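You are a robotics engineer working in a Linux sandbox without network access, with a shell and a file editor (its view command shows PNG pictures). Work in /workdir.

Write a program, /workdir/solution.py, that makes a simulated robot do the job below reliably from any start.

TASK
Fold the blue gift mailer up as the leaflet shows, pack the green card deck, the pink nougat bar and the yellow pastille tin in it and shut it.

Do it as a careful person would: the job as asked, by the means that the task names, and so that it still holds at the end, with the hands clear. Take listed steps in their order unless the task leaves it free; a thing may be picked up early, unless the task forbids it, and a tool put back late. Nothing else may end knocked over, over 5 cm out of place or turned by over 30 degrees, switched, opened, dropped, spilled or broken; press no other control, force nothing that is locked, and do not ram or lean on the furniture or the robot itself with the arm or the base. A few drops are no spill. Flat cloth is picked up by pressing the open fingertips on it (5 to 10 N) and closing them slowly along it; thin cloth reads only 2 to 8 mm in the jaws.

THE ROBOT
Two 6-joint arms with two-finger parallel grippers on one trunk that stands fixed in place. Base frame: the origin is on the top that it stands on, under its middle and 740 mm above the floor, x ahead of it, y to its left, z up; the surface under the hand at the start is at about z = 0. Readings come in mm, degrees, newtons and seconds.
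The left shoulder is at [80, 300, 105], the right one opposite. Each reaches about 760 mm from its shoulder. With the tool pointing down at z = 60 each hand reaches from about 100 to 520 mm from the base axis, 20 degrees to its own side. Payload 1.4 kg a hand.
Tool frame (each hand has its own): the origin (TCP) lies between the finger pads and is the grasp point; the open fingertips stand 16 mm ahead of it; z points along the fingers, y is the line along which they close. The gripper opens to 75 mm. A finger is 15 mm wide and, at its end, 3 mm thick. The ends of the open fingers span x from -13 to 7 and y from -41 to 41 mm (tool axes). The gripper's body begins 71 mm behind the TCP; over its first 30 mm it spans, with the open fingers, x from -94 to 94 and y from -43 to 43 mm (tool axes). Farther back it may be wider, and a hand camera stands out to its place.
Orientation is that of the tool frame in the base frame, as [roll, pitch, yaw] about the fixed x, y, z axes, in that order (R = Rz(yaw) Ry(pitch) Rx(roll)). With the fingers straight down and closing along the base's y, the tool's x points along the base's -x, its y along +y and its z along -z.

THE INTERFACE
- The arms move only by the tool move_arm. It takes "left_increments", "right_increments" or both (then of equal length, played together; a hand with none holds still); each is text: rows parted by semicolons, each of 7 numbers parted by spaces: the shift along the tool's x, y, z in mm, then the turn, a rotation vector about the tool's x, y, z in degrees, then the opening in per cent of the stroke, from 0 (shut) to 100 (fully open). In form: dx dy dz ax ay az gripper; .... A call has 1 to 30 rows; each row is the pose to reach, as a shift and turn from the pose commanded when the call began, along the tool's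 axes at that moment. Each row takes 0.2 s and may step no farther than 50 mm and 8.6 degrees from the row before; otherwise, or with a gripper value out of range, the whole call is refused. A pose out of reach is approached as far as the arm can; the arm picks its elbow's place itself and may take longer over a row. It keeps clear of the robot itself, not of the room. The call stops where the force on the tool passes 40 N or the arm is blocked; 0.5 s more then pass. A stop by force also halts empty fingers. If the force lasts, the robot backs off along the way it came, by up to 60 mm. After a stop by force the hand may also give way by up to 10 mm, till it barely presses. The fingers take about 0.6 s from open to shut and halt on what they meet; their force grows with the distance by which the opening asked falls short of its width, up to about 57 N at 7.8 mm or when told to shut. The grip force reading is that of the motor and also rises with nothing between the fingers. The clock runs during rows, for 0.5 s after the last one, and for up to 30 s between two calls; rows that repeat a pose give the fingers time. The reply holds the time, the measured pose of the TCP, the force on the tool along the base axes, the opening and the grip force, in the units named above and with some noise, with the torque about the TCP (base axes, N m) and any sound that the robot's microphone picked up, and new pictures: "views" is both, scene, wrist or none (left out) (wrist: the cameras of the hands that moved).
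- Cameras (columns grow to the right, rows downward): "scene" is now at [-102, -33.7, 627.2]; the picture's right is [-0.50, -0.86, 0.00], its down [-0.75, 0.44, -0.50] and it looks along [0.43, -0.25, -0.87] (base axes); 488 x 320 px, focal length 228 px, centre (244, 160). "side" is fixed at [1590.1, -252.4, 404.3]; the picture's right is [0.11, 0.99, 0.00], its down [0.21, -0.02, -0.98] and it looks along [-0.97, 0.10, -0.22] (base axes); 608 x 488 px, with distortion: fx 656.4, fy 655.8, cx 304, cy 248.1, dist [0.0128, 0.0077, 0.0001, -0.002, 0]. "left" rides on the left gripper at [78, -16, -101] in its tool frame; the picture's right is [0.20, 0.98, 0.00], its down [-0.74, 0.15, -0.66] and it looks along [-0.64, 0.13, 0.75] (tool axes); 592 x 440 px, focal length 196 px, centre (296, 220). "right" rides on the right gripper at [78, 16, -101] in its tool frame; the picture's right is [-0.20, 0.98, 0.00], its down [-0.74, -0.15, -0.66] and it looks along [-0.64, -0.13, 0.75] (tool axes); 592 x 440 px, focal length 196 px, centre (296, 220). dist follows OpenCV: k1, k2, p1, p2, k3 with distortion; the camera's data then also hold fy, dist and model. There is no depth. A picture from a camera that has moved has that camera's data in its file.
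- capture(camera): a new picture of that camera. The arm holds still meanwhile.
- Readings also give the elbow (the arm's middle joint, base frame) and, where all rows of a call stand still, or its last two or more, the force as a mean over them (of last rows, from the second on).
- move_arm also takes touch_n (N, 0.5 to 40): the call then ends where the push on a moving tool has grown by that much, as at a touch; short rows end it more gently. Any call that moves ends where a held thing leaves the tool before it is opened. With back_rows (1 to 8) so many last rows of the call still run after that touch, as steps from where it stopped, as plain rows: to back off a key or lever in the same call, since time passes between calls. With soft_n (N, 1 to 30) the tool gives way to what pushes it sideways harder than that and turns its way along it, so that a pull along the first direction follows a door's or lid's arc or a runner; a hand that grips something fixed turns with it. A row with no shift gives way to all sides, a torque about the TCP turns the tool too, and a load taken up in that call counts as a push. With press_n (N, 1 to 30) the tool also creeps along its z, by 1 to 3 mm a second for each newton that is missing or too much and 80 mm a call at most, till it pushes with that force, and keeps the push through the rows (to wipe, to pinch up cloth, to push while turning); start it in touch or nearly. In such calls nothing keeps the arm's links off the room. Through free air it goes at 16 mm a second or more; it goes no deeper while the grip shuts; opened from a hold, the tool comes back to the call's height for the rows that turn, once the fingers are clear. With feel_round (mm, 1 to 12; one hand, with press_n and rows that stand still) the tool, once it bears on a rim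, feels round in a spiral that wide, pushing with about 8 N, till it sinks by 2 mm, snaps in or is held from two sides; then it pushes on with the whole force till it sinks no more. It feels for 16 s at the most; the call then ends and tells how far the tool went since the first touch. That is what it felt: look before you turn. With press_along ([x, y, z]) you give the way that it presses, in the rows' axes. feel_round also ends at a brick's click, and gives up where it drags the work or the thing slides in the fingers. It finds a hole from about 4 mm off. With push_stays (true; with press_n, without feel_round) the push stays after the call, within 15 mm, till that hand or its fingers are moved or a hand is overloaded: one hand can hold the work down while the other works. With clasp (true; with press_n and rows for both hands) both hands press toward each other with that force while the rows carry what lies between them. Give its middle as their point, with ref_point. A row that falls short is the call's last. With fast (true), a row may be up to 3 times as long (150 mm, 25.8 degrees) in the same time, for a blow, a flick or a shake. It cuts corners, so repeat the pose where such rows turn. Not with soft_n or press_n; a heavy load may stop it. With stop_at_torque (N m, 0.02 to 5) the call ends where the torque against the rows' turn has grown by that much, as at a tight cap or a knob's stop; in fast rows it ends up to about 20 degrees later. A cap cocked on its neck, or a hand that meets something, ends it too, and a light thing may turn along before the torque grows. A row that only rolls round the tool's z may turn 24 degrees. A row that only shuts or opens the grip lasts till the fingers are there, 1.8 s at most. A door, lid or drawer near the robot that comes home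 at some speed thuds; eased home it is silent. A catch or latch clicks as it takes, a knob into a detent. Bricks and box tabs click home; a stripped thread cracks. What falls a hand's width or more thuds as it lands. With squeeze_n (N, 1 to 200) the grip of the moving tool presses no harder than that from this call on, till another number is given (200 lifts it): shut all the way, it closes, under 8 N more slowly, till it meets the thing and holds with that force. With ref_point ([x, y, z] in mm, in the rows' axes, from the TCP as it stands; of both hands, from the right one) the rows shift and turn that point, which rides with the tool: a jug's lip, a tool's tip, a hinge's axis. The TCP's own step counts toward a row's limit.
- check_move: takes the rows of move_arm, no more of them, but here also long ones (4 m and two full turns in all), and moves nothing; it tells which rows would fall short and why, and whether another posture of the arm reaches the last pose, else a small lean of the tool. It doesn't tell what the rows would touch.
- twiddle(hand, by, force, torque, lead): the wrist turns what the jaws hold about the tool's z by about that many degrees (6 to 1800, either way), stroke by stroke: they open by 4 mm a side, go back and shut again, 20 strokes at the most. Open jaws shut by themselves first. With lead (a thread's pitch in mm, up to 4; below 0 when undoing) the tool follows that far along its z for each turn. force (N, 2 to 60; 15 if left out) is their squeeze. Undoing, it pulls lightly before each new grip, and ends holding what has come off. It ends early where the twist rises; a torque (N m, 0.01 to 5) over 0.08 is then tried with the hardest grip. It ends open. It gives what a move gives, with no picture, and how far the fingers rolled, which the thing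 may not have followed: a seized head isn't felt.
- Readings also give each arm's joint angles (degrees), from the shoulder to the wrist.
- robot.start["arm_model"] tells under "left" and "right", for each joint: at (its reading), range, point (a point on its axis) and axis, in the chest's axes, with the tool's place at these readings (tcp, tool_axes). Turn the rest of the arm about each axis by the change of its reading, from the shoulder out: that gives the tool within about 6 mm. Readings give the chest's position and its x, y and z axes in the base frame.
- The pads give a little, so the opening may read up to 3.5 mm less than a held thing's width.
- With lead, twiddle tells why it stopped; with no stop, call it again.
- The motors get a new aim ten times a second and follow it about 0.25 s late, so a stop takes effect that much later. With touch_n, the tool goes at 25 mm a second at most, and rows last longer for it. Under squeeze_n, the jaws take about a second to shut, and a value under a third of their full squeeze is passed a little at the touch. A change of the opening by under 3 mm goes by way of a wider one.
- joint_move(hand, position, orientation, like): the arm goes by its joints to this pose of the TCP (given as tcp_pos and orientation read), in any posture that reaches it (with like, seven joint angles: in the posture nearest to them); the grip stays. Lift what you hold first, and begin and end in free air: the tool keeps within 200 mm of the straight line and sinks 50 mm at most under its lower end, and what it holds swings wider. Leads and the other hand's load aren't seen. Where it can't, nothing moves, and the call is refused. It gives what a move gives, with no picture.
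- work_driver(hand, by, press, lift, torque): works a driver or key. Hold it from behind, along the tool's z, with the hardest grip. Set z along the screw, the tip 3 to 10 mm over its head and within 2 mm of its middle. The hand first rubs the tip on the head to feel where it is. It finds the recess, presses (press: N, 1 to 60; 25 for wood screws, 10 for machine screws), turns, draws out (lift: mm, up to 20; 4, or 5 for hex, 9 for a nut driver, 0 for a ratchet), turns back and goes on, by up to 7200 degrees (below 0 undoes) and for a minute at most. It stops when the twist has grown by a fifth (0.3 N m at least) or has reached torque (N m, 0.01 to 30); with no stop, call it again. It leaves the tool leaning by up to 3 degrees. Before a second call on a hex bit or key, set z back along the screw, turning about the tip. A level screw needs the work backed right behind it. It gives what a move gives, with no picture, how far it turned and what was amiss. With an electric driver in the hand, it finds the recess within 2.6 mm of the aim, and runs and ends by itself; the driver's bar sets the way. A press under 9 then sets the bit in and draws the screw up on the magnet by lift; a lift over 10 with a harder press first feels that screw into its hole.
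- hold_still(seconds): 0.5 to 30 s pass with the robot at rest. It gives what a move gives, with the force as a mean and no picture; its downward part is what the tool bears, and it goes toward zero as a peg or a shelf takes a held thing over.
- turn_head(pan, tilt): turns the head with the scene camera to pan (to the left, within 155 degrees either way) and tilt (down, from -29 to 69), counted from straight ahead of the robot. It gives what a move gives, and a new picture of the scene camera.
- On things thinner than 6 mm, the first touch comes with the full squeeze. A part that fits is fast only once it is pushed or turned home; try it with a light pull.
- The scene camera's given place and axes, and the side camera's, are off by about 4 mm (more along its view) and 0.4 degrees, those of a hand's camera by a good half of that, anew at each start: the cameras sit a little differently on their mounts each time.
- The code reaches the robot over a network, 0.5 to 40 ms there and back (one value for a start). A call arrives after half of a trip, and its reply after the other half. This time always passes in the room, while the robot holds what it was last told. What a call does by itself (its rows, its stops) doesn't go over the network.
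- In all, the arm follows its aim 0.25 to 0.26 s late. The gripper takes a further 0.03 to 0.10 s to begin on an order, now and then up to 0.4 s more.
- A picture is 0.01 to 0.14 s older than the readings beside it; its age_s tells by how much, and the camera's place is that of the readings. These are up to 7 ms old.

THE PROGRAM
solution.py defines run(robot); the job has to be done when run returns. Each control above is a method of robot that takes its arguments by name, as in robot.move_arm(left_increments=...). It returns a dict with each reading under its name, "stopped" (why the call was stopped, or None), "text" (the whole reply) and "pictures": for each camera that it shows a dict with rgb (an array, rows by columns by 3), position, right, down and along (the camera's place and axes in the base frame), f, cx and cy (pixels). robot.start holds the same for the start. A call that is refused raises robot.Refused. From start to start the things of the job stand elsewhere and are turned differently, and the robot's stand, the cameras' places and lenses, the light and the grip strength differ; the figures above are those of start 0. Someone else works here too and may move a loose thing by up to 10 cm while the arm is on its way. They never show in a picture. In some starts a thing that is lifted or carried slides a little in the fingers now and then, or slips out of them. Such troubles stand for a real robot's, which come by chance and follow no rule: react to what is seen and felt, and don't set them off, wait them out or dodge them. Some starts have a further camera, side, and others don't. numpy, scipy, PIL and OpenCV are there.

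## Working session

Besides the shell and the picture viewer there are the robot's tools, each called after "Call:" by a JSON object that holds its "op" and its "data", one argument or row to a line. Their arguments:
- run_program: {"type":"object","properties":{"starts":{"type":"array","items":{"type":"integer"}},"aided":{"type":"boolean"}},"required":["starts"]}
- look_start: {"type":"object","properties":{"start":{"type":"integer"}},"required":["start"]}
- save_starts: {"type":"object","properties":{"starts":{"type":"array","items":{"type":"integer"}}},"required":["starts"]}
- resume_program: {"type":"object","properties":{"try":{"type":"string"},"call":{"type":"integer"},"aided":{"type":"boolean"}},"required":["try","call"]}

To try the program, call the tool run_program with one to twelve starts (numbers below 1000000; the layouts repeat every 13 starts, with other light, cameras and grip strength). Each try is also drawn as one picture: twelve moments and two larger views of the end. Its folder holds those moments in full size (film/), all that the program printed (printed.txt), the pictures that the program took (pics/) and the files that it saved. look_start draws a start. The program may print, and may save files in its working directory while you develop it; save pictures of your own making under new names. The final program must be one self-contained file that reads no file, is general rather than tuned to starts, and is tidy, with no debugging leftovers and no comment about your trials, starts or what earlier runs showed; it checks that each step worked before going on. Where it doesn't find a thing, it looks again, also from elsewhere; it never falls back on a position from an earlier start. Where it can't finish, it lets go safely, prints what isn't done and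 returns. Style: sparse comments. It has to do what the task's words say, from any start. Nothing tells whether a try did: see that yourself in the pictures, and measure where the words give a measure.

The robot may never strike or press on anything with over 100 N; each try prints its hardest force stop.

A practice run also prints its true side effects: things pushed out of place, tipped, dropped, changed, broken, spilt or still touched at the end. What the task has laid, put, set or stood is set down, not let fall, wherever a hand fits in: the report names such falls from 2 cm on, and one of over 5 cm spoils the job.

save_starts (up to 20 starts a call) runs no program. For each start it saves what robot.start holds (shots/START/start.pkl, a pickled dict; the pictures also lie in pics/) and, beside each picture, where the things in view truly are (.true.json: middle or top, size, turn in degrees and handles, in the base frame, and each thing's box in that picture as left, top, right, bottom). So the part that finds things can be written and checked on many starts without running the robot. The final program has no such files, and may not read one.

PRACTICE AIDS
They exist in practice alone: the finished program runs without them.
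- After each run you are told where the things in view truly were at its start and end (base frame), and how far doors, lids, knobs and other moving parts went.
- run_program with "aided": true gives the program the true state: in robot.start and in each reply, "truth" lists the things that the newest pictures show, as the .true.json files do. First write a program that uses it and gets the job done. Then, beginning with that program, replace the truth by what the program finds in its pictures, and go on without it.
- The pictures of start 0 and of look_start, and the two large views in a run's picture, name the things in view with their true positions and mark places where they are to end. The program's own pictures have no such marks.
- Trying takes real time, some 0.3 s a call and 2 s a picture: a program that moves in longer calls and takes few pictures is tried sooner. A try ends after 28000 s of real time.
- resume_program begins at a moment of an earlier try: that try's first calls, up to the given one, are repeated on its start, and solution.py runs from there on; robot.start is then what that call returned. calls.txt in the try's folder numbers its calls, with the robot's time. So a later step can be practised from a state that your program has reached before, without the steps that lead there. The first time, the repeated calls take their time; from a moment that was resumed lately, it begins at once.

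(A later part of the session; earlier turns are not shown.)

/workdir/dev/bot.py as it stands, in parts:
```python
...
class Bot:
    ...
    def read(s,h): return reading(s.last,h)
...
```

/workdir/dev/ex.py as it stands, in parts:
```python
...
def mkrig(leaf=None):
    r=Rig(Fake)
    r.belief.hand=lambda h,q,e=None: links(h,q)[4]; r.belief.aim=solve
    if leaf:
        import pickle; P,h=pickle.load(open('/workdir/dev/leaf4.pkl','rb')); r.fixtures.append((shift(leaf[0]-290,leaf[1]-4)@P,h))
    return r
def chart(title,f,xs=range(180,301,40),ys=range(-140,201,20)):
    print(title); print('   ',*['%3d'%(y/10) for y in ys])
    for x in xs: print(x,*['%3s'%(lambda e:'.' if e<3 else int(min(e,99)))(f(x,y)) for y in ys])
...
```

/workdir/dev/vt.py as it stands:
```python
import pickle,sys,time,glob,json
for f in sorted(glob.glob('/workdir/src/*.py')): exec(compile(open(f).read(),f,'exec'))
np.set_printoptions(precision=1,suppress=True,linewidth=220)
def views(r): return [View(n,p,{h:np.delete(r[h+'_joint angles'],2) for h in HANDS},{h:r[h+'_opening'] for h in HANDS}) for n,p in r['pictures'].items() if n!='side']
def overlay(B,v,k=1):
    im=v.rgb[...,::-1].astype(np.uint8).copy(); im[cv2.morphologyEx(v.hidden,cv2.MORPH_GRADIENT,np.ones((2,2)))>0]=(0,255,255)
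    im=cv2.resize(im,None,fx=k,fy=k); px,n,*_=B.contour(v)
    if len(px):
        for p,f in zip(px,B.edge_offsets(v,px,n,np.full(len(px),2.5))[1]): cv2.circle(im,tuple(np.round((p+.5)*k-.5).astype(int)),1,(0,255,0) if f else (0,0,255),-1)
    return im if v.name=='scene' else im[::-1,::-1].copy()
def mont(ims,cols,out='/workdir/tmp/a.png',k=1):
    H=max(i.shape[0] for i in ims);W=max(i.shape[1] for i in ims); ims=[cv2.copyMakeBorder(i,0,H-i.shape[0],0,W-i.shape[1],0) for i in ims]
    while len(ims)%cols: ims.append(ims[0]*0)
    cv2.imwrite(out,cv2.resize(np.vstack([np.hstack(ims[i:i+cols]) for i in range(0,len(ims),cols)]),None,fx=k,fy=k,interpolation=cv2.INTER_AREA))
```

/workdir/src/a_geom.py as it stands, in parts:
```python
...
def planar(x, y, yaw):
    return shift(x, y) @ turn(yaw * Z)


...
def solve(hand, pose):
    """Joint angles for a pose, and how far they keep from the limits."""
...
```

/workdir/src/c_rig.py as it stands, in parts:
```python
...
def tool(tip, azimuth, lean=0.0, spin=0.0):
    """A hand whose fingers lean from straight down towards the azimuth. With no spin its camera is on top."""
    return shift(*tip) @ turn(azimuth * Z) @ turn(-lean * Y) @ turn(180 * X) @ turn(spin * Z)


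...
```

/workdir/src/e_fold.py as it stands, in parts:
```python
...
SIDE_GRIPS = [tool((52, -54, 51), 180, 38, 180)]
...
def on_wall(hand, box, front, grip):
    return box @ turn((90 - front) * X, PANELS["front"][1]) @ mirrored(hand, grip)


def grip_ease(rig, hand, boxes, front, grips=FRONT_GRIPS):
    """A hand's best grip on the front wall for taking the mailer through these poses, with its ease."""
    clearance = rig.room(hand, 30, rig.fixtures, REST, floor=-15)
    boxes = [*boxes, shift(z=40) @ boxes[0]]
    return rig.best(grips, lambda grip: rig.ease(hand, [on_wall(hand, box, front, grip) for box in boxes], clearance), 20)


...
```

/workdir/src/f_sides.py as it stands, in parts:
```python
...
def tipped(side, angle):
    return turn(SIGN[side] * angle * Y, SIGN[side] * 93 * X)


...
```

```bash
cd /workdir && cat src/e_fold.py
```

```text
# ---------------------------------------------------------------- the front wall

PINS = [tool((x, 38, CARD + 3), azimuth, lean, spin) for x, lean in ((-15, 30), (-35, 20), (-35, 40))
        for spin in (90, 135, 45) for azimuth in (0, -25)]
WALKS = list(itertools.product(HANDS, (42, 62, -42)))
WALK_OPENING = 44
WORK_AREA = [(120, -150), (170, -255), (290, -255), (310, 0), (280, 305), (150, 305), (120, 200)]


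def on_front(finger, angle, under, yaw, roll, lean):
    """A right hand with one finger against the front wall, its tip reaching that far under the wall's edge."""
    pose = turn(yaw * Z) @ turn(roll * Y) @ tool((0, 0, 0), 90, lean)
    radius, under = (73, under) if angle + lean < 90 else (73 - under, 0)
    point = apply(fold({"front": angle})["front"], (23 * finger, -54 - radius, 0))
    return shift(*point) @ pose @ shift(-5, -finger * (WALK_OPENING / 2 + 1), under)


# Poses and pushes by which the fingertips lift the wall's edge by friction, in turns, and then fold the wall.
LANDING = shift(y=-4, z=0.5) @ on_front(-1, 0, 0, -4, -2, 0)
WALK = [(on_front(*pace), 7) for pace in (
    (-1, 0, 0.5, -4, -2, 0), (-1, 1.2, 0, -4, -2, 0), (-1, 3, 0, -4, 3.5, 0), (1, 3, 2.8, 4, 3.5, 0),
    (1, 6, 2.8, 4, -4.5, 3), (-1, 6, 6.3, -4, -4.5, 5), (-1, 13, 6.3, -4, 9, 8), (1, 13, 13, 6, 9, 10),
    (1, 26, 12, 10, 4, 10))]
ARC = [(on_front(1, angle, 12, np.interp(angle, (26, 90), (10, 0)), 0, np.interp(angle, (80, 120), (10, 3))),
        np.interp(angle, (26, 70), (5.5, 1.5))) for angle in np.linspace(36, 139, 11)]


def walk_ease(rig, box, hand, offset):
    """The best way for the other hand to pin the base while this one folds the front wall, with its ease."""
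    poses = [box @ mirrored(hand, shift(offset) @ pose) for pose, _ in ARC[::-2] + [(shift(z=25) @ LANDING, 0)] + WALK]
    ease = rig.ease(hand, poses, rig.room(hand, WALK_OPENING, rig.fixtures, REST, floor=-20))
    if ease < 0:
        return ease - 20, None
    wall = [slab(fold({"front": 137}, box)["front"], PANELS["front"][3])] + rig.fixtures
    rooms = [rig.room(OTHER[hand], 0, wall, rig.belief.aim(hand, pose)[0], floor=-20) for pose in poses[:7:3]]
    room, pin = rig.best([mirrored(hand, pin) for pin in PINS], lambda pin: rig.ease(
        OTHER[hand], [shift(z=z) @ box @ pin for z in (0, 30)], lambda q: min(room(q) for room in rooms)), 20)
    return min(ease, room), pin


def free_places(rig, angles, borne, count, low=(190, -200, -120), high=(340, 280, -50)):
    """Poses at which the mailer, folded to these angles, stands clear with the borne points on the table."""
    def free(box):
        there = apply(box, shape)
        return fixture_gap(rig, there) > 10 and feet_gap(there) > 55 and inside_table(rig, apply(box, borne)).min() > 15

    shape, boxes = rim_points(angles), itertools.starmap(planar, rig.random.uniform(low, high, (30000, 3)))
    return list(itertools.islice(filter(free, boxes), count))


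def way_length(a, b):
    return norm([*(a - b)[:2, 3], 2 * turn_of(inv(a) @ b)[2]])


def front_place(rig, near):
    """A pose of the blank at which the hands have room to fold its front wall."""
    def appeal(box):
        arms = [(hand, *solve(hand, box @ mirrored(hand, shift(offset) @ LANDING))) for hand, offset in WALKS]
        room = max(min(body_gap(hand, q), 8 * margin, 55) for hand, q, margin in arms)
        return room - way_length(box, near) / 10 - way_length(box, rig.belief.box) / 20

    def ease(box):
        walk = rig.best(WALKS, lambda walk: walk_ease(rig, box, *walk)[0], 15)[0]
        return min(walk, grip_ease(rig, "right", [box, near, near @ TILT], 76)[0])

    places = free_places(rig, {}, PANELS["back"][3], 600)
    return rig.best(sorted(places, key=appeal, reverse=True)[:200], ease, 15)[1]


def fold_front(rig):
    belief = rig.belief
    rig.rest()
    walks = sorted(WALKS, key=lambda walk: -body_gap(
        walk[0], belief.aim(walk[0], belief.box @ mirrored(walk[0], shift(walk[1]) @ LANDING))[0]))
    _, (hand, offset) = rig.best(walks, lambda walk: walk_ease(rig, belief.box, *walk)[0], 12)
    other, pin = OTHER[hand], walk_ease(rig, belief.box, hand, offset)[1]
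    if pin is None:
        raise Trouble("the front wall is out of reach")

    def place(pose):
        return belief.box @ mirrored(hand, shift(offset) @ pose)

    def steps(course, speed, down=0, wait=0):
        return [Step(rig.pushing(hand, place(pose), push * belief.box[:3, 1] - down * Z), None, speed, wait)
                for pose, push in course]

    rig.travel(other, shift(z=30) @ belief.box @ pin, 0)
    check(rig, other, "scene", moved=1)
    rig.go(other, Step(shift(z=6) @ belief.box @ pin))
    rig.press(other, belief.box @ pin, CARD, 24)
    for _ in range(3):
        rig.travel(hand, place(shift(0, -5, 25) @ LANDING), WALK_OPENING)
        check(rig, hand, moved=1)
        rig.go(hand, Step(shift(z=5) @ place(LANDING), speed=60))
        rig.touch(hand, place(LANDING), 0)
        rig.go(hand, *steps(WALK[:1], 60, 9), *steps(WALK[:2], 10), *steps(WALK[2:], 60, wait=0.2))
        if gauge(rig, "front", (0, 40), hand) > 16:
            break
        rig.go(hand, Step(place(shift(0, -10, 25) @ LANDING)))
    else:
        raise Trouble("no finger got under the front wall")
    rig.go(hand, *steps(ARC, 60), Step(wait=4), *steps(ARC[:2:-1], 100), Step(place(shift(0, -12, 18) @ ARC[3][0])))
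    rig.go(other, Step(shift(z=30) @ belief.box @ pin))
    gauge(rig, "front", (0, 100), hand, other)
    rig.rest()


def raise_front(rig):
    later = lid_place(rig)
    place = front_place(rig, later)
    lifter = np.vstack(hand_shapes("left", 0)[:5])
    rig.work_areas = [WORK_AREA, np.vstack([apply(later @ shift(x) @ LID_ENTRY, lifter) for x in (0, -40)])]
    clear_area(rig, slide_way(rig, place) + [blend(place, later, 0.5), later])
    slide(rig, place)
    fold_front(rig)


# ---------------------------------------------------------------- the back wall

WING_TIP = np.array([146, 202, 0])
TILT = turn(-9 * X, WING_TIP) @ turn(10 * Y, WING_TIP)
LID_ENTRY = mirrored("left", tool((54, 268, 5), 160, 57, -90))
FRONT_GRIPS = [tool((x, -54, 50), 180, lean, spin) for x, lean in ((55, 30), (55, 10), (45, -15), (-30, -10))
               for spin in (180, 0)]
SIDE_GRIPS = [tool((52, -54, 51), 180, 38, 180)]
BASE_PINS = [tool((55, y, CARD), *attitude) for y, *attitude in (
    (0, 135, 20, 120), (-12, 150, 20, 135), (-12, 165, 30, 150), (0, 165, 40, 150))]
SIDE_PIN = tool((208, 25, CARD), 90, 0, 180)
BEND_PLACE = planar(218, 10, -88)
FINGER_EDGES = np.array([(x, side * thick, z) for a, b in zip(FINGER, FINGER[1:4])
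                         for z, low, thick in np.linspace(a, b, 12) for x in (low, 5) for side in (1, -1)])


def on_wall(hand, box, front, grip):
    return box @ turn((90 - front) * X, PANELS["front"][1]) @ mirrored(hand, grip)


def grip_ease(rig, hand, boxes, front, grips=FRONT_GRIPS):
    """A hand's best grip on the front wall for taking the mailer through these poses, with its ease."""
    clearance = rig.room(hand, 30, rig.fixtures, REST, floor=-15)
    boxes = [*boxes, shift(z=40) @ boxes[0]]
    return rig.best(grips, lambda grip: rig.ease(hand, [on_wall(hand, box, front, grip) for box in boxes], clearance), 20)


def take_front(rig, hand, boxes, grips):
    """Grips the front wall so that the hand can take the mailer through these poses."""
    belief = rig.belief
    _, grip = grip_ease(rig, hand, [belief.box, *boxes], belief.angles["front"], grips)

    def over(height):
        return shift(z=height) @ on_wall(hand, belief.box, belief.angles["front"], grip)

    for _ in range(4):
        box = belief.box
        rig.travel(hand, over(40), 34)
        check(rig, hand, moved=2)
        if norm((belief.box - box)[:3, 3]) < 12:
            break
    rig.go(hand, Step(over(38)), Step(over(0), speed=80), Step(opening=0, wait=0.6), squeeze_n=40)
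    return holding(rig, hand)


def holding(rig, hand):
    """For a hand that grips the front wall, a function that gives its step to a pose of the mailer and a wall angle."""
    grip = inv(rig.belief.panels()["front"]) @ rig.goal(hand)
    return lambda box, front=rig.belief.angles["front"]: Step(fold({"front": front}, box)["front"] @ grip, speed=80)


def let_go(rig, hand):
    rig.go(hand, Step(opening=34, wait=0.4), Step(shift(z=45) @ rig.goal(hand)))


def against(flaps, angles, spot, attitude):
    """The shut right hand against the outer face of flaps that lie in one plane, its tip at a spot of the blank."""
    panel = fold(angles)[flaps[0]]
    pose = shift(*apply(panel, (*spot, 0))) @ attitude
    points = apply(inv(panel) @ pose, FINGER_EDGES)
    over = np.any([(abs(points - middle[:3, 3]) < half + 2)[:, :2].all(1)
                   for name, middle, half in STRIPS if name in flaps], 0)
    return shift(*-points[over, 2].max() * panel[:3, 2]) @ pose


def flattest(rig, poses):
    """The first of these poses that the left hand takes with ease."""
    room = rig.room("left", 0, rig.fixtures, REST, floor=-16)
    return rig.best(poses, lambda pose: rig.ease("left", [pose], room), 16)[1]


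def behind_corner(rig, box, back):
    """The left hand bearing the lid's corner with the back wall at this angle. It slips outwards as it lifts."""
    slant, skew, lid, x = (np.interp(back, (0, 25, 90), values) for values in (
        (-20, 8, 22), (33, 14, 8), (0, 11, 12), (52, 53, 61)))
    return flattest(rig, (box @ mirrored("left", against(
        ("lid", "tuck"), {"back": back, "lid": lid}, (x, 264 + back / 6),
        turn((back + lid) * X) @ tool((0, 0, 0), 180 + slant + more / 3, 90 - skew - more, -90)))
                          for more in range(0, 36 - int(skew), 2)))


def behind_wing(rig, box, back):
    """The left hand bearing the lid close to the back wall, turned as far behind the wing as the arm allows."""
    skew = np.interp(back, (10, 20, 35, 60, 85, 110, 140), (42, 33, 15, 0, -8, -18, -28))
    lid = fold({"back": back, "lid": rig.belief.angles["lid"]})["lid"]
    return flattest(rig, (box @ mirrored("left", lid @ tool((72, 146 + back / 10, -1), 218 + more / 2, 90 - skew - more, -15)
                                         @ shift(-5)) for more in range(0, 30, 3)))


def pin_ease(rig, box):
    """The best way for the right hand to pin the base while the left one raises the lid, with its ease."""
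    room = rig.room("right", 0, rig.fixtures, rig.belief.aim("left", behind_corner(rig, box, 90))[0], floor=-30)
    return rig.best(BASE_PINS, lambda pin: rig.ease("right", [box @ pin, shift(z=30) @ box @ pin], room), 20)


def lid_place(rig):
    """A pose of the blank at which the left hand can get under the lid and raise it."""
    course = [shift(-40, 0, 20) @ LID_ENTRY, LID_ENTRY]
    sweep = np.vstack([apply(fold({"back": back})["lid"], PANELS["right wing"][3]) for back in range(0, 61, 10)])
    room = rig.room("left", 0, rig.fixtures, REST, floor=-30)

    def ease(box):
        least = min(norm(apply(box, [-115, -62, 0]) - FEET[1]) - 70, fixture_gap(rig, apply(box, sweep)) - 12,
                    rig.ease("left", [box @ pose for pose in course], room))
        if least < 0:
            return least
        return min(least, grip_ease(rig, "right", [box, box @ TILT], 76)[0], pin_ease(rig, box)[0],
                   rig.ease("left", [behind_corner(rig, box, back) for back in (25, 88)], room) + 4)

    places = free_places(rig, {"front": 76}, np.vstack([PANELS["base"][3], WING_TIP]), 1000, (190, 0, -105),
                         (270, 260, -70))
    return rig.best(sorted(places, key=lambda box: way_length(box, BEND_PLACE))[:250], ease, 18)[1]


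def bring(rig, hand, place, later=(), grips=FRONT_GRIPS):
    """Takes the mailer by its front wall to a place and keeps hold of it."""
    way = slide_way(rig, place)[4::4]
    hold = holding(rig, hand) if 1.5 < rig.width(hand) < 5 else take_front(rig, hand, [*way, *later], grips)
    rig.go(hand, *map(hold, way))
    rig.belief.expect_box(place, 5)
    check(rig, "scene", hand)
    return holding(rig, hand)


def get_under_lid(rig):
    """Tilts the blank by its front wall so that the left fingertips fit under the lid."""
    place = lid_place(rig)
    hold = bring(rig, "right", place, [place @ TILT])
    box = rig.belief.box
    rig.travel("left", box @ shift(-38, 0, 20) @ LID_ENTRY, 0)
    rig.go("right", hold(box @ TILT))
    rig.go("left", Step(box @ shift(-33) @ LID_ENTRY), Step(box @ LID_ENTRY, speed=60))
    rig.go("right", hold(box @ shift(-5)))
    let_go(rig, "right")


def pin_down(rig, pin, opening=0):
    rig.travel("right", shift(z=25) @ rig.belief.box @ pin, opening)
    rig.go("right", Step(shift(z=6) @ rig.belief.box @ pin))
    rig.press("right", rig.belief.box @ pin, CARD, 18)


def swing_back(rig, behind, most, least):
    """Bends the back wall to the most angle with the left hand and lets it spring back, to the least or more."""
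    belief = rig.belief
    _, most = rig.best(range(most, most - 16, -3), lambda back: rig.ease("left", [behind(rig, belief.box, back)]), 6)
    there, home = ([Step(behind(rig, belief.box, back)) for back in np.linspace(*ends, 8)]
                   for ends in ((belief.angles["back"] + 5, most), (most, least - 7)))
    rig.go("left", *there, Step(wait=4), *home)
    rig.go("right", Step(rig.pose("right")), Step(shift(z=30) @ rig.pose("right")))
    for crease in ("lid", "left wing", "right wing"):
        belief.expect(crease, belief.angles[crease], 8)
    if gauge(rig, "back", (0, 100), "scene", *HANDS) < least:
        raise Trouble("the back wall does not stay up")


def lift_lid(rig):
    """Bends the back wall far enough for the lid to stand by itself."""
    belief = rig.belief
    get_under_lid(rig)
    pin_down(rig, pin_ease(rig, belief.box)[1])
    belief.expect("back", 4, 2)
    belief.expect("lid", 2, 2)
    check(rig, "scene", *HANDS, moved=6)
    swing_back(rig, behind_corner, 94, 35)


def bend_place(rig):
    """The nearest pose of the mailer at which the left hand can fold the lid right over it."""
    belief = rig.belief
    rooms = {hand: rig.room(hand, 0, rig.fixtures, REST, floor=-30) for hand in HANDS}
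    course = [inv(BEND_PLACE) @ behind_wing(rig, BEND_PLACE, back) for back in (30, 60, 110, 140)]

    def ease(box):
        return min(rig.ease("left", [box @ pose for pose in course], rooms["left"]),
                   rig.ease("right", [box @ SIDE_PIN], rooms["right"]),
                   grip_ease(rig, "right", [belief.box, box], belief.angles["front"])[0])

    places = free_places(rig, belief.angles, PANELS["right inner"][3], 300, (140, -30, -100), (250, 130, -65))
    return rig.best(sorted([belief.box] + places, key=lambda box: way_length(box, belief.box)), ease, 12)[1]


def bend_back(rig):
    belief, place = rig.belief, bend_place(rig)
    if way_length(belief.box, place) > 1:
        rig.travel("left", REST)
        bring(rig, "right", place)
        let_go(rig, "right")
    pin_down(rig, SIDE_PIN, 52)
    start = inv(belief.box) @ behind_wing(rig, belief.box, belief.angles["back"] - 12)
    rig.travel("left", flattest(rig, [belief.box @ shift(-85, -y) @ start for y in (0, 8, 16)]), 0)
    check(rig, "scene", *HANDS, moved=3)
    rig.go("left", Step(belief.box @ start))
    swing_back(rig, behind_wing, 137, 62)
```

```bash
cd /workdir && cat rs so film mk && cat dev/ld.py dev/sub.py && ls dev && sed -n '/^def check/,/^def seek/p' src/d_start.py
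```

```text
#!/usr/bin/env python
"""replica run: rs seed [first [last]] [k=v sim options] ; film via ./film"""
import sys,os,glob,pickle
os.environ['OMP_NUM_THREADS']=os.environ['OPENBLAS_NUM_THREADS']='1'
sys.path.insert(0,'/workdir/dev'); import sim
sim.cv2.setNumThreads(1)
a=[x for x in sys.argv[1:] if '=' not in x]; kw={k:eval(v) for k,v in(x.split('=') for x in sys.argv[1:] if '=' in x)}
seed=int(a[0]); first=int(a[1]) if a[1:] else 0; last=int(a[2]) if a[2:] else 99; d=f'/workdir/tmp/s{seed}'; os.makedirs(d,exist_ok=True)
G={}
for f in sorted(glob.glob('/workdir/src/*.py'))+([kw.pop('x')] if 'x' in kw else [])+['/workdir/dev/trace.py']: exec(compile(open(f).read(),f,'exec'),G)
G['DEV'].update(dir=d,first=first,last=last,moves=kw.pop('moves',0))
if first:
    s=sim.Sim.__new__(sim.Sim); s.__dict__=pickle.load(open(f'{d}/sim{first}.pkl','rb')); s.__dict__.update(kw); s.start=s.reply(); G['DEV']['state']=open(f'{d}/state{first}.pkl','rb').read()
else:
    for f in glob.glob(d+'/*'): os.remove(f)
    s=sim.Sim(seed,**kw)
s.film=[s.d.time,.2]; s.frames=[]; G['run'](s); pickle.dump(s.__dict__,open(d+'/end.pkl','wb'))
#!/bin/bash
# so seed|rundir stage : compact log
f=tmp/s$1/out.txt; [ -f $f ] || f=$(ls runs/$1*/out.txt | tail -1)
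grep -A900 "== ${2:-0} " $f | grep -v '^ *[<>] gauge' | tail -n ${3:-60} | sed 's/  */ /g;s/\[ /[/g' | cut -c1-${4:-200}
#!/usr/bin/env python
"""film seed t0 t1 n [ex,ey,ez (box frame eye)] [ax,ay,az] [f]"""
import sys,pickle; sys.path.insert(0,'/workdir/dev'); from sim import *
a=sys.argv; s=Sim.__new__(Sim); s.__dict__=pickle.load(open(f'/workdir/tmp/s{a[1]}/end.pkl','rb')); ims=[]; B=None
for t in np.linspace(float(a[2]),float(a[3]),int(a[4])):
    tt,q=min(s.frames,key=lambda f:abs(f[0]-t)); s.d.qpos[:]=q; mujoco.mj_kinematics(s.m,s.d)
    if B is None: B=s.body('base'); B=planar(*B[:2,3],-90)
    im=s.view(apply(B,eval(a[5]) if a[5:] else (200,-420,330)),apply(B,eval(a[6]) if a[6:] else (0,0,60)),float(a[7]) if a[7:] else 330,340,260).copy(); cv2.putText(im,'%.1f'%tt,(4,14),0,.5,(255,255,0)); ims.append(im)
while len(ims)%4: ims.append(im*0)
cv2.imwrite('/workdir/tmp/a.png',np.vstack([np.hstack(ims[i:i+4]) for i in range(0,len(ims),4)])[...,::-1])
#!/usr/bin/env python
"""mk [final | first last [rundir]] [at=call] [x=extra.py] [moves=1]"""
import sys,glob,pickle
a=[x for x in sys.argv[1:] if '=' not in x]; kw=dict(x.split('=') for x in sys.argv[1:] if '=' in x)
s=''.join(open(f).read() for f in sorted(glob.glob('/workdir/src/*.py')))
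if a!=['final']:
    s+=(open(kw['x']).read() if 'x' in kw else '')+open('/workdir/dev/trace.py').read()+f"DEV.update(first={a[0]},last={a[1]},moves={kw.get('moves',0)})\n"
    if a[2:]:
        d=f'/workdir/runs/{a[2]}'
        if 'at' in kw:
            n=int(kw['at']); st=max((x for x in(pickle.load(open(f,'rb')) for f in glob.glob(d+'/state*.pkl')) if x['n']<=n),key=lambda x:x['n'])
            for r in pickle.load(open(d+'/log.pkl','rb')):
                if r['n']>n: break
                st['belief']['mean']=r['mean']; st.update(n=r['n'],asked=r['asked'],openings=r.get('openings') or {h:r[h+'_opening'] for h in('left','right')},**r.get('more',{}))
                if r['cov'] is not None: st['belief']['cov']=r['cov'].astype(float)
        else: st=pickle.load(open(f'{d}/state{a[0]}.pkl','rb'))
        s+=f"DEV['state']={pickle.dumps(st)!r}\n"; print('resume at call',st['n'])
open('/workdir/solution.py','w').write(s)
exec(open('/workdir/dev/ex.py').read())
import pickle,glob
def load(run,stage,at=None):
    d=glob.glob(f'/workdir/runs/{run}*')[-1] if not str(run).startswith('s') else f'/workdir/tmp/{run}'
    s=pickle.load(open(f'{d}/state{stage}.pkl','rb')); rig=Rig(Fake); s.pop('n'); rig.belief.__dict__.update(s.pop('belief')); rig.__dict__.update(s)
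    if at:
        r=[r for r in pickle.load(open(d+'/log.pkl','rb')) if r['n']==at][0]; rig.reply=r; rig.belief.mean=r['mean']; rig.asked=r['asked']; rig.openings=r['openings']
    return rig
def sub(f,a,b,n=1):
    import glob
    f=glob.glob('/workdir/src/%s*.py'%f)[0] if len(f)==1 else f
    s=open(f).read(); assert a in s,(f,a); open(f,'w').write(s.replace(a,b) if n==0 else s.replace(a,b,n))
def redef(f,name,text):
    import glob,re
    f=glob.glob('/workdir/src/%s*.py'%f)[0]
    s=open(f).read(); m=re.search(r'^def %s\(.*?(?=^\S|\Z)'%name,s,re.S|re.M); assert m,name
    tail=m[0][len(m[0].rstrip()):]
    open(f,'w').write(s[:m.start()]+(text.strip('\n')+tail if text else '')+s[m.end():])
bot.py
dry.py
e1.py
e10.py
e2.py
e3.py
e4.py
e5.py
e6.py
e7.py
e8.py
e9.py
ex.py
kin.py
ld.py
leaf4.pkl
lib0.py
mont.py
p1.py
p2.py
rel.py
sim.py
srch.py
sub.py
t1.py
t2.py
t3.py
t4.py
t5.py
t6.py
t7.py
t8.py
t9.py
trace.py
vis0.py
vt.py
x3.py
x_arms.py
x_creep.py
x_p.py
x_seat.py
x_wall.py
def check(rig, *cameras, moved=0.0, spans=None):
    """Brings the mailer's place and angles up to date. Creases may be anywhere in their spans."""
    belief, views, fits = rig.belief, rig.look(*cameras), []
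    belief.cov[PLACE, PLACE] += np.diag([1, 1, 0.16]) * moved ** 2
    mean, cov = belief.mean.copy(), belief.cov.copy()
    for reach in (0, 30, 120):
        if reach:
            views += [] if any(view.name == "scene" for view in views) else rig.look("scene")
            belief.mean, belief.cov = np.r_[mean[:ANGLES.start], belief.mean[ANGLES]], cov.copy()
            head, = [belief.mount(view) for view in views if view.name == "scene"]
            belief.expect_box(find_moved(head, belief, reach), 6)
        for crease, (low, high) in (spans or {}).items():
            views = [belief.mount(view) for view in views] if reach else views
            angle = max(range(low, high + 1, 4), key=lambda a: likeness(views, belief.panels({crease: a}), crease))
            belief.expect(crease, angle, 4)
        fits.append((belief.fit(views) - reach / 1000, belief.mean, belief.cov))
        if fits[-1][0] > 0.78:
            break
    share, belief.mean, belief.cov = max(fits, key=lambda fit: fit[0])
    if share < 0.5:
        belief.mean, belief.cov = mean, cov
        raise Trouble("the mailer is not as it should be")
    return views


def gauge(rig, crease, span, *cameras):
    check(rig, *cameras, moved=2, spans={crease: span})
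    return rig.belief.angles[crease]


def calibrate(rig, hand):
    """Learns an arm's errors from pictures of the blank taken in different postures."""
    edges = apply(rig.belief.box, SAMPLES[::10])
    clearance, options, views = rig.room(hand, STROKE, floor=35), [], []
    for x, y, z, azimuth, lean, spin in rig.random.uniform((-200, -200, 70, 0, 0, 0), (200, 200, 130, 360, 40, 360),
                                                           (2500, 6)):
        pose = tool(edges.mean(0) + [x, y, z], azimuth, lean, spin)
        rays = apply(inv(pose), edges) - [77, 0, -117]
        worth = ((rays @ [-0.64, 0, 0.75] > 0.68 * norm(rays, axis=1)) / norm(rays, axis=1)).sum()
        options.append((worth, pose))
    options = [(worth, solve(hand, pose)[0]) for worth, pose in sorted(options, key=lambda option: -option[0])[:1000]
               if rig.ease(hand, [pose], clearance) > 12]
    for _ in options[:3]:
        taken = [REST] + [view.joints[hand] for view in views]
        rig.travel(hand, max(options, key=lambda o: o[0] ** 2 * min(100, *norm(o[1] - taken, axis=1)))[1])
        views += check(rig, hand)
    if views:
        find_fingertips(rig.belief, views)
        note_items(rig, [rig.belief.mount(view) for view in views])


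def note_items(rig, views):
    for view, name in itertools.product(views, ITEMS):
        pose = None if name in rig.packed else find_item(view, name)
        if pose is not None:
            rig.items[name] = pose


def seek(rig, name):
```

```bash
cd /workdir && cat dev/ex.py dev/trace.py && sed -n '/^def seek/,/^def clear_area/p' src/d_start.py
```

```text
exec(open('/workdir/dev/vt.py').read())
class Fake: start={**{h+'_joint angles':np.insert(REST,2,0) for h in HANDS},**{h+'_opening':0 for h in HANDS}}
def mkrig(leaf=None):
    r=Rig(Fake)
    r.belief.hand=lambda h,q,e=None: links(h,q)[4]; r.belief.aim=solve
    if leaf:
        import pickle; P,h=pickle.load(open('/workdir/dev/leaf4.pkl','rb')); r.fixtures.append((shift(leaf[0]-290,leaf[1]-4)@P,h))
    return r
def chart(title,f,xs=range(180,301,40),ys=range(-140,201,20)):
    print(title); print('   ',*['%3d'%(y/10) for y in ys])
    for x in xs: print(x,*['%3s'%(lambda e:'.' if e<3 else int(min(e,99)))(f(x,y)) for y in ys])
from scipy.spatial import ConvexHull
np.set_printoptions(precision=1,suppress=True,linewidth=200)
DENSE={n:(lambda e:np.vstack([e.mean(0)+(e-e.mean(0))*f for f in (1,.85,.7,.55,.4,.25,.1)]))(SAMPLES[OWNERS==k]) for k,n in enumerate(PANELS)}
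_H={}
def hands_gap(a,b): return (norm(apply(a,BULK[:,:3])[:,None]-apply(b,BULK[:,:3]),axis=2)-BULK[:,3]-BULK[:,3:]).min()
def gaps(hand,pose,angles,opening=0,lim=10):
    """pose in box frame"""
    if (hand,opening) not in _H: _H[hand,opening]=[ConvexHull(s).equations for s in hand_shapes(hand,opening)]
    P=fold(angles,inv(pose)); o={}
    for n,e in DENSE.items():
        p=apply(P[n],e)
        for part,E in zip(('fin','heel','fin','heel','palm','wrist','cam','brk'),_H[hand,opening]):
            g=(p@E[:,:3].T+E[:,3]).max(1).min()-1.5; k=part+'-'+''.join(w[0] for w in n.split()) if ' ' in n else part+'-'+n
            if g<min(lim,o.get(k,99)): o[k]=int(round(g))
    return o


# ================= development tracing (not part of the final program)
import pickle, time, traceback, os, functools
np.set_printoptions(precision=1, suppress=True, linewidth=220)
DEV = dict(out=None, truth={}, n=0, log=[], depth=0, ims=[], dir='.', first=0, last=99, state=None)
def say(*a): print(' ' * DEV['depth'] + ' '.join(map(str, a)), file=DEV['out'], flush=True)
def short(n): return ''.join(w[0] for w in n.split()) if ' ' in n else n[0].upper()
TRUE_NAMES = {'front wall': 'front', 'back wall': 'back', 'tuck flap': 'tuck', 'lid tuck': 'tuck'}
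for _s in HANDS: TRUE_NAMES.update({f'{_s} outer wall': f'{_s} outer', f'{_s} wall top': f'{_s} top', f'{_s} inner wall': f'{_s} inner', f'front {_s} ear': f'{_s} front ear', f'back {_s} ear': f'{_s} back ear', f'{_s} lid wing': f'{_s} wing', f'lid {_s} wing': f'{_s} wing'})
def true_line(rig):
    T, B = DEV['truth'], rig.belief; b = T.get('base'); o = []
    if b and 'centre' in b: o.append('box %s err %s z%.0f t%s' % (B.mean[PLACE], np.r_[B.mean[PLACE][:2] - b['centre'][:2], wrap(B.mean[PLACE][2] - b['yaw'])], b['centre'][2], b.get('tilt')))
    if (type(rig.robot).__name__ == 'Sim'): o[-1:] = ['box %s t%s' % (B.mean[PLACE], b['tilt'])] + ['%s%s' % (h[0], (inv(B.box) @ rig.pose(h) - inv(planar(*b['centre'][:2], b['yaw'])) @ rig.robot.body(h + 'tip'))[:3, 3]) for h in HANDS if rig.asked[h][0] > 0]
    for c in CREASES:
        t = T.get(c, {}).get('now', np.nan)
        if abs(t) > 2 or abs(B.angles[c]) > 2: o.append('%s %.0f/%.0f' % (short(c), B.angles[c], t))
    return ' '.join(o)
_call, _fit = Rig.call, Belief.fit
def call(self, control, **k):
    v = _call(self, control, **k); r = self.reply; DEV['n'] += 1; DEV['rig'] = self
    for t in r.get('truth') or []:
        n = t['name'].replace('blue gift mailer', '').strip() or 'base'; DEV['truth'][TRUE_NAMES.get(n, n)] = t
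    odd = {a: b for a, b in r.items() if 'reach' in a or a == 'sound' or a == 'stopped' and b}
    if odd: say('!!', DEV['n'], *[a[:5] + ' ' + str(b).replace('the arm would ', '') for a, b in odd.items()])
    if control == 'move_arm' and DEV.get('moves'):
        T = DEV['truth']; b = T.get('base', {}); old = DEV.setdefault('old', {}); ch = ['%s%.0f' % (short(c), T[c]['now']) for c in CREASES if 'now' in T.get(c, {}) and abs(T[c]['now'] - old.get(c, 0)) > 1.5 and not old.update({c: T[c]['now']})]
        say('m', DEV['n'], 't%.0f' % r['clock'], *['%s d%s F%s o%.1f' % (h[0], (self.pose(h) - self.goal(h))[:3, 3].round().astype(int), self.force(h).round().astype(int), self.width(h)) for h in HANDS if h + '_increments' in k or DEV['moves'] > 1], '|', *['%.0f' % x for x in (*b.get('centre', ()), b.get('yaw', 0), b.get('tilt') or 0)], *ch)
    if not (type(self.robot).__name__ == 'Sim'): DEV['log'].append(dict(r, n=DEV['n'], mean=self.belief.mean.copy(), cov=self.belief.cov.copy() if v else None, asked=dict(self.asked), openings=dict(self.openings), more=dict(items=dict(self.items), loads=dict(self.loads), packed=list(self.packed)), pictures={a.name: r['pictures'][a.name] for a in v}))
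    return v
def fit(self, views):
    m = _fit(self, views); say('fit', DEV['n'], ''.join(v.name[0] for v in views), '%.2f' % m, true_line(DEV['rig']))
    for v in views:
        im = v.rgb[..., ::-1].astype(np.uint8).copy(); im[cv2.morphologyEx(v.hidden, cv2.MORPH_GRADIENT, np.ones((2, 2))) > 0] = (0, 255, 255); px, n, *_ = self.contour(v)
        if len(px):
            for p, f in zip(px, self.edge_offsets(v, px, n, np.full(len(px), 2.5))[1]): cv2.circle(im, tuple(np.round(p).astype(int)), 1, (0, 255, 0) if f else (0, 0, 255), -1)
        cv2.imwrite('%s/ov_%03d_%s.jpg' % (DEV['dir'], DEV['n'], v.name[0]), im if v.name == 'scene' else im[::-1, ::-1])
    return m
Rig.call, Belief.fit = call, fit
def brief(a):
    if isinstance(a, np.ndarray) and a.shape == (4, 4): return str(np.r_[a[:3, 3], heading(a[:, 0])].round())
    if isinstance(a, list) and len(a) > 5: return '..'
    if isinstance(a, (list, tuple)): return '(' + ','.join(map(brief, a[:3])) + ')'
    return '%.1f' % a if isinstance(a, float) else '' if callable(a) else str(a)[:30]
def traced(f):
    @functools.wraps(f)
    def g(rig, *a, **k):
        say('>', f.__name__, *map(brief, a), 'call', DEV['n'], 't%.0f' % rig.reply['clock']); DEV['depth'] += 1
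        try: r = f(rig, *a, **k)
        finally: DEV['depth'] -= 1
        if r is not None and not callable(r): say('<', f.__name__, brief(r))
        if (type(rig.robot).__name__ == 'Sim'):
            h = {k: round(v) for k, v in rig.robot.hits.items() if v > 1}; rig.robot.hits.clear()
            if h: say('  hits', h)
        return r
    return g
for _n, _f in list(globals().items()):
    if type(_f).__name__ == 'function' and _f.__code__.co_varnames[:1] == ('rig',) and _n not in ('true_line', 'work_place', 'side_place', 'hold_upright', 'check', 'holds', 'inside_table', 'fixture_gap', 'note_items', 'slide_way', 'clear_area', 'locate_blank', 'best_stroke', 'set_aside', 'let_go', 'pin_down', 'holding', 'free_places', 'take_front', 'behind_wing', 'behind_corner', 'flattest', 'swing_back') and 'ease' not in _n: globals()[_n] = traced(_f)
def run(robot):
    DEV['out'] = DEV['out'] or open(DEV['dir'] + '/out.txt', 'w'); rig = DEV['rig'] = Rig(robot)
    if DEV['state']:
        s = pickle.loads(DEV['state']); DEV['n'] = s.pop('n'); rig.belief.__dict__.update(s.pop('belief')); rig.__dict__.update(s)
    try:
        for i, (name, stage) in enumerate(STAGES):
            if not DEV['first'] <= i <= DEV['last']: continue
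            t = time.process_time(); say('==', i, name); stage(rig)
            say('== done', i, 'call', DEV['n'], 't%.0f' % rig.reply['clock'], 'cpu%.0f' % (time.process_time() - t))
            s = {k: v for k, v in rig.__dict__.items() if k not in ('robot', 'reply')}; s.update(belief=rig.belief.__dict__, n=DEV['n']); pickle.dump(s, open(f"{DEV['dir']}/state{i + 1}.pkl", 'wb'))
            if (type(robot).__name__ == 'Sim'): pickle.dump(robot.__dict__, open(f"{DEV['dir']}/sim{i + 1}.pkl", 'wb'))
        say('ALL DONE')
    except Exception as e: say('FAILED', [f'{f.name}:{f.lineno}' for f in traceback.extract_tb(e.__traceback__) if f.name != 'g'], repr(e)); print('failed')
    finally:
        say('end', 't%.1f' % rig.reply['clock'], {k: round(v) for k, v in vars(robot).get('hits', {}).items() if v > 1}, true_line(rig)); say('items', *[(t.get('centre'), t.get('yaw'), t.get('tilt')) for k, t in DEV['truth'].items() if k in ITEMS])
        if DEV['log']: pickle.dump(DEV['log'], open('log.pkl', 'wb'))
def seek(rig, name):
    """Looks for an item with the head, and then with the hands' cameras all round."""
    rig.items.pop(name, None)
    for swing in (REST[0], -60, 10, 45):
        for hand in HANDS:
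            joints = np.r_[swing, REST[1:]]
            if rig.room(hand, STROKE)(joints) > 5:
                rig.travel(hand, joints, STROKE)
        for camera in ("scene", *HANDS):
            note_items(rig, rig.look(camera))
            if name in rig.items:
                return
    raise Trouble(f"the {name} is not in sight")


GRIP_HEIGHT = 4.0
GRASPS = [tool(GRIP_HEIGHT * Z, azimuth, lean, 180) for lean in (0, 15, -15, 30) for azimuth in (0, 180)]


def handling_ease(rig, hand, name, pose):
    if solve(hand, pose)[1] < -5:
        return -100
    clearance = rig.room(hand, ITEMS[name][1] + 12, rig.obstacles(skip=[name]), REST, floor=-20, berth=4)
    return rig.ease(hand, [shift(z=height) @ pose for height in (12, 60)], clearance)


def pick(rig, name, hands=HANDS):
    """Takes an item off the table. Returns the hand and its pose in the item's frame."""
    width = ITEMS[name][1]
    for _ in range(6):
        if name not in rig.items:
            seek(rig, name)
        pose = rig.items[name]
        near = sorted(hands, key=lambda hand: norm(pose[:3, 3] - shoulder(hand)))
        _, (hand, grasp) = rig.best(itertools.product(near, GRASPS),
                                    lambda option: handling_ease(rig, option[0], name, pose @ option[1]))
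        rig.travel(OTHER[hand], REST)
        rig.travel(hand, shift(z=55) @ pose @ grasp, STROKE)
        seen = find_item(rig.look(hand)[0], name)
        if seen is None:
            del rig.items[name]
            continue
        rig.items[name] = seen = seen @ turn(180 * Z * (seen[:, 0] @ pose[:, 0] < 0))
        if norm((seen - pose)[:3, 3]) > 25 or rig.ease(hand, [seen @ grasp, shift(z=50) @ seen @ grasp]) < 0:
            hands = HANDS
            continue
        rig.go(hand, Step(shift(z=25) @ seen @ grasp, min(STROKE, width + 22)), Step(seen @ grasp, speed=60, wait=0.2),
               Step(opening=0, wait=1), Step(shift(z=50) @ seen @ grasp), squeeze_n=30)
        del rig.items[name]
        if holds(rig, hand, name):
            rig.loads[hand] = name
            return hand, grasp
        rig.go(hand, Step(opening=STROKE))
    raise Trouble(f"the {name} could not be picked up")


def holds(rig, hand, name):
    return abs(rig.width(hand) - ITEMS[name][1] + 1) < 6


def set_down(rig, hand, pose, above, gap):
    """Carries a hand's load to a pose and lets go there. Returns whether it got there."""
    name = rig.loads[hand]
    try:
        rig.travel(hand, shift(z=above) @ pose)
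        if holds(rig, hand, name):
            rig.go(hand, Step(shift(z=12) @ pose), Step(shift(z=-1.5) @ pose, speed=30))
    except Trouble:
        if holds(rig, hand, name):
            raise
    arrived = holds(rig, hand, name)
    del rig.loads[hand]
    rig.go(hand, Step(opening=ITEMS[name][1] + gap, wait=0.6), Step(shift(z=above) @ pose if arrived else None))
    return arrived


def inside_table(rig, points):
    return sample(rig.table, cells(points))


def fixture_gap(rig, points):
    return min([norm(np.maximum(abs(apply(inv(pose), points)) - half, 0), axis=1).min()
                for pose, half in rig.fixtures[len(BODY):]], default=np.inf)


def feet_gap(points):
    return norm((points - FEET[:, None])[..., :2], axis=2).min()


def distances(outlines):
    free = np.ones(GRID.shape[:2], np.uint8)
    for outline in outlines:
        cv2.fillConvexPoly(free, cv2.convexHull(np.int32(np.round(cells(outline)))), 0)
    return CELL * ndimage.distance_transform_edt(free)


def set_aside(rig, name, outlines):
    """Puts an item on a free spot of the table outside these outlines."""
    corners, origin = item_corners(name), rig.items[name]
    away = distances(outlines + [cuboid((-45, 45), (-45, 45), (0,)) + foot for foot in FEET]
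                     + [apply(pose, item_corners(other)) for other, pose in rig.items.items() if other != name])
    rim = cuboid((-0.5, 0, 0.5), (-0.5, 0.5), (0,)) * ITEMS[name]
    spots = GRID[::4, ::4][(away[::4, ::4] > 45) & (rig.table[::4, ::4] > 45)]
    spots = spots[norm(spots - FEET[1:, None], axis=2).min(0) > 170]
    spots = spots[np.argsort(norm(spots - origin[:3, 3], axis=1) - 4 * np.minimum(inside_table(rig, spots), 120))]
    places = [planar(x, y, yaw) for x, y, _ in spots for yaw in range(0, 360, 30)]
    places = [place for place in places if sample(away, cells(apply(place, rim)), 99).min() > 25
              and fixture_gap(rig, apply(place, corners)) > 15]

    def choose(hands, grasp):
        return rig.best(itertools.product(places, hands), lambda o: handling_ease(rig, o[1], name, o[0] @ grasp))[1]

    hands = [hand for hand in HANDS if any(handling_ease(rig, hand, name, origin @ grasp) > 4 for grasp in GRASPS)]
    hand, grasp = pick(rig, name, choose(hands or HANDS, GRASPS[0])[1:])
    place, _ = choose([hand], grasp)
    if set_down(rig, hand, place @ grasp, 50, 16):
        rig.items[name] = place


def clear_area(rig, boxes):
```

```bash
cd /workdir && cat > tmp/q.py <<'E'
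exec(open('/workdir/dev/ld.py').read())
rig=mkrig()
for yaw in (-70,-90,-110):
  chart(f'left holder tip right yaw {yaw}',lambda x,y: grip_ease(rig,'left',[planar(x,y,yaw)@tipped('right',a) for a in (0,20,40,56)],77,SIDE_GRIPS)[0],xs=range(180,341,40),ys=range(-60,281,20))
b=planar(198,-60,-91)
for a in (0,10,20,30,40,50,56): print(a,solve('right',on_wall('right',b@tipped('left',a),88,SIDE_GRIPS[0])))
E
python tmp/q.py; ./so 3 8 20
```

```text
left holder tip right yaw -70
     -6  -4  -2   0   2   4   6   8  10  12  14  16  18  20  22  24  26  28
180   .   .   .   .   .   .   .   .   .   .   .   .   .   .   .   .   .   .
220   .   .   .   .   .   .   .   .   .   .   .   .   .   .   .   .   .   .
260   .   .   .   .   .   .   .   .   .   .   .   .   .   .   .   .   .   .
300   .   .   .   .   .   .   .   .   .   .   .   .   .   .   .   .   .   .
340   .   .   .   .   .   .   .   .   .   .   .   .   .   .   .   .   .   .
left holder tip right yaw -90
     -6  -4  -2   0   2   4   6   8  10  12  14  16  18  20  22  24  26  28
180   .   .   .   .   .   .   .   .   .   .   .   .   .   .   .   .   .   .
220   .   .   .   .   .   .   .   .   .   .   .   .   .   .   .   .   .   .
260   .   .   .   .   .   .   .   .   .   .   .   .   .   .   .   .   .   .
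300   .   .   .   .   .   .   .   .   .   .   .   .   .   .   .   .   .   .
340   .   .   .   .   .   .   .   .   .   .   .   .   .   .   3   .   .   .
left holder tip right yaw -110
     -6  -4  -2   0   2   4   6   8  10  12  14  16  18  20  22  24  26  28
180   .   .   .   .   .   .   .   .   .   .   .   .   .   .   .   .   .   .
220   .   .   .   .   .   .   .   .   .   .   .   .   .   .   .   .   .   .
260   .   .   .   .   .   .   .   .   .   .   .   .   .   .   .   .   .   .
300   .   .   .   .   .   .   .   .   .   3   5   .   .   .   .   .   .   .
340   .   .   .   .   .   .   .   .   4   7   6   .   .   .   .   .   .   .
0 (array([ 56.6, -42.6, 150. ,  38.5,  72.1, -27.6]), np.float64(25.0017775532327))
10 (array([ 64.1, -30.4, 136.2,  47.8,  80.1, -23.4]), np.float64(38.77160777848505))
20 (array([ 69.4, -17.4, 121.6,  58.3,  85.6, -19.8]), np.float64(29.69837276758365))
30 (array([ 73.2,  -3.9, 105.9,  69.9,  89.3, -16.9]), np.float64(18.05912872157397))
40 (array([ 75.8,  10.3,  88.4,  82.8,  92. , -14.4]), np.float64(5.196783996949094))
50 (array([ 77.8,  26.1,  67.8,  97.6,  93.9, -12.2]), np.float64(-9.551464017711183))
56 (array([ 78.7,  37.4,  51.7, 108.3,  94.7, -11.1]), np.float64(-20.33623831687831))
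== 8 raise the left wall
> raise_side left call 227 t376
 m 228 t379 l d[1 0 0] F[0 2 1] o58.0 | 236 51 2 -91 0
 > tip_over left call 228 t379
 > place_near [236 -28 -98] call 228 t379
 < place_near [196. -62. 0. -91.]
 > bring right [196. -62. 0. -91.] call 228 t379
 m 229 t383 r d[-1 0 0] F[-1 0 0] o34.0 | 236 51 2 -91 0
 fit 230 r 0.74 box [236.3 48.7 -89.1] t0 r[-5.2 -3.7 0.6] F 89/85 B 90/85 lfe 98/92 lbe 86/82 rfe 93/90 rbe 84/90 ro 93/90 rt 90/90 ri 90/90
 fit 231 rs 0.85 box [238.1 49.3 -90.1] t0 r[-3.5 -4.1 0.6] F 87/85 B 90/85 lfe 98/92 lbe 86/82 rfe 92/90 rbe 83/90 ro 93/90 rt 90/90 ri 90/90
 m 232 t385 r d[1 1 2] F[-1 1 3] o2.8 | 241 53 2 -90 0 F87
 m 233 t387 r d[2 3 2] F[1 2 1] o2.7 | 199 -55 3 -91 1
 fit 235 sr 0.81 box [198.3 -59.8 -91.5] t1 r[-4.6 -0.4 0.3] F 88/87 B 90/85 lfe 98/92 lbe 86/82 rfe 92/90 rbe 84/90 ro 93/90 rt 90/90 ri 90/90
 hits {'Rfin-front': 12}
FAILED ['run:66', '<lambda>:13', 'raise_side:180', 'tip_over:162', 'go:168', 'move:143', 'rows:107', '<lambda>:131', 'reach:124'] Trouble('the right hand cannot reach its place')
end t387.0 {} box [198.3 -59.8 -91.5] t1 r[-4.6 -0.4 0.3] F 88/87 B 90/85 lfe 98/92 lbe 86/82 rfe 92/90 rbe 84/90 ro 93/90 rt 90/90 ri 90/90
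items ([423.4, 389.7, 8.1], -0.3, 0) ([229.0, -412.0, 8.0], 85.0, 0) ([36.9, -469.6, 8.1], 0.0, 0)
```

```bash
cd /workdir && cat > tmp/q.py <<'E'
exec(open('/workdir/dev/ld.py').read())
rig=mkrig()
K=dict(xs=range(180,301,40),ys=range(-100,201,20))
for yaw in (-82,-100):
  chart(f'a yaw {yaw}',lambda x,y: grip_ease(rig,'left',[planar(x,y,yaw)@tipped('right',a) for a in (0,20,40,56)],77,[tool((25,-54,55),180,58,180)])[0],**K)
  for g in ((52,10,180),(52,10,0),(30,0,180),(52,38,0)):
    chart(f'b {g} yaw {yaw}',lambda x,y: grip_ease(rig,'right',[planar(x,y,yaw)@tipped('right',a) for a in (0,20,40,56)],77,[tool((g[0],-54,51),180,*g[1:])])[0],**K)
E
python tmp/q.py
```

```text
a yaw -82
    -10  -8  -6  -4  -2   0   2   4   6   8  10  12  14  16  18  20
180   .   .   .   .   .   .   5   .   .   .   .   .   .   .   .   .
220   .   .   .   .   .   .   5   5   .   .   .   .   .   .   .   .
260   .   .   .   .   .   .   3  10   6   .   .   .   .   .   .   .
300   .   .   .   .   .   .   .   7  12  17  14   .   .   .   .  11
b (52, 10, 180) yaw -82
    -10  -8  -6  -4  -2   0   2   4   6   8  10  12  14  16  18  20
180   .   .   .   .   .   .   .   .   .   .  12  17  21  21  21  21
220   .   .   .   .   .   .   .   .   3  14  18  21  21  21  21  21
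260   .   .   7   .   .   .  10  21  21  21  21  21  21  21  21  21
300   .   .  21  21  21  21  21  21  21  21  21  21  21  21  21  19
b (52, 10, 0) yaw -82
    -10  -8  -6  -4  -2   0   2   4   6   8  10  12  14  16  18  20
180   .   .   .   .   .   .   .   .   .   .   .   .   .   .   .   .
220   .   .   .   .   .   .   .   .   .   .   .   .   .   .   .   .
260  11   .   .   .   .   .   .   .   .   .   .   .   .   .   .   .
300  16  16   8   .   .   .   .   .   .   .   .   .   .   .   .   .
b (30, 0, 180) yaw -82
    -10  -8  -6  -4  -2   0   2   4   6   8  10  12  14  16  18  20
180   .   .   .   .   .   .   .  12  31  30  26  20  13   3   .   .
220   .   5   .   .   .   3  12  24  36  33  28  22  15   4   .   .
260  11  42  35  30  29  30  36  41  38  34  29  23  15   3   .   .
300  24  49  52  51  50  48  45  42  39  34  29  22  12   .   .   .
b (52, 38, 0) yaw -82
    -10  -8  -6  -4  -2   0   2   4   6   8  10  12  14  16  18  20
180   .   .   .   .   .   .   .   .   .   .   .   .   .   .   .   .
220   .   .   .   .   .   .   .   .   .   .   .   .   .   .   .   .
260   .   .   .   .   .   .   .   .   .   .   .   .   .   .   .   .
300   .   .   .   .   .   .   .   .   .   .   .   .   .   .   .   .
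a yaw -100
    -10  -8  -6  -4  -2   0   2   4   6   8  10  12  14  16  18  20
180   .   .   .   .   7  12   .   .   .   .   .   .   .   .   .   .
220   .   .   .   .   7  13  16   .   .   .   .   .   .   .   .   .
260   .   .   .   .   6  13  17  21  21  16  10  13   .   .   .   .
300   .   .   .   .   4  11  16  20  23  26  28  29   4   .   .   .
b (52, 10, 180) yaw -100
    -10  -8  -6  -4  -2   0   2   4   6   8  10  12  14  16  18  20
180   .   .   .   .   .   .   .   .   7   .   .   .   .   .   .   .
220   .   .   .   .   .   .   .   .   6  14  19  21  21  15   3   .
260   .   .   .   .   .   .   .   .  11  15  21  21  21  21  13   .
300   .   .   .   .   .   .   .  12  15  20  21  21  21  21   6   .
b (52, 10, 0) yaw -100
    -10  -8  -6  -4  -2   0   2   4   6   8  10  12  14  16  18  20
180   .   .   .   .   .   .   .   .   .   .   .   .   .   .   .   .
220   .   .   .   .   .   .   .   .   .   .   .   .   .   .   .   .
260   .   .   .   .   .   .   .   .   .   .   .   .   .   .   .   .
300   .   .   .   .   .   .   .   .   .   .   .   .   .   .   .   .
b (30, 0, 180) yaw -100
    -10  -8  -6  -4  -2   0   2   4   6   8  10  12  14  16  18  20
180   .   .   .   .   .   .  24  23  17  13   .   .   .   .   .   .
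220   .   .   .   .   .   .  25  25  20  15   7   .   .   .   .   .
260   .   .   .   .   .   8  28  26  21  15   7   .   .   .   .   .
300   .   .   .  11  16  26  31  27  21  14   5   .   .   .   .   .
b (52, 38, 0) yaw -100
    -10  -8  -6  -4  -2   0   2   4   6   8  10  12  14  16  18  20
180   .   .   .   .   .   .   .   .   .   .   .   .   .   .   .   .
220   .   .   .   .   .   .   .   .   .   .   .   .   .   .   .   .
260   .   .   .   .   .   .   .   .   .   .   .   .   .   .   .   .
300   .   .   .   .   .   .   .   .   .   .   .   .   .   .   .   .
```

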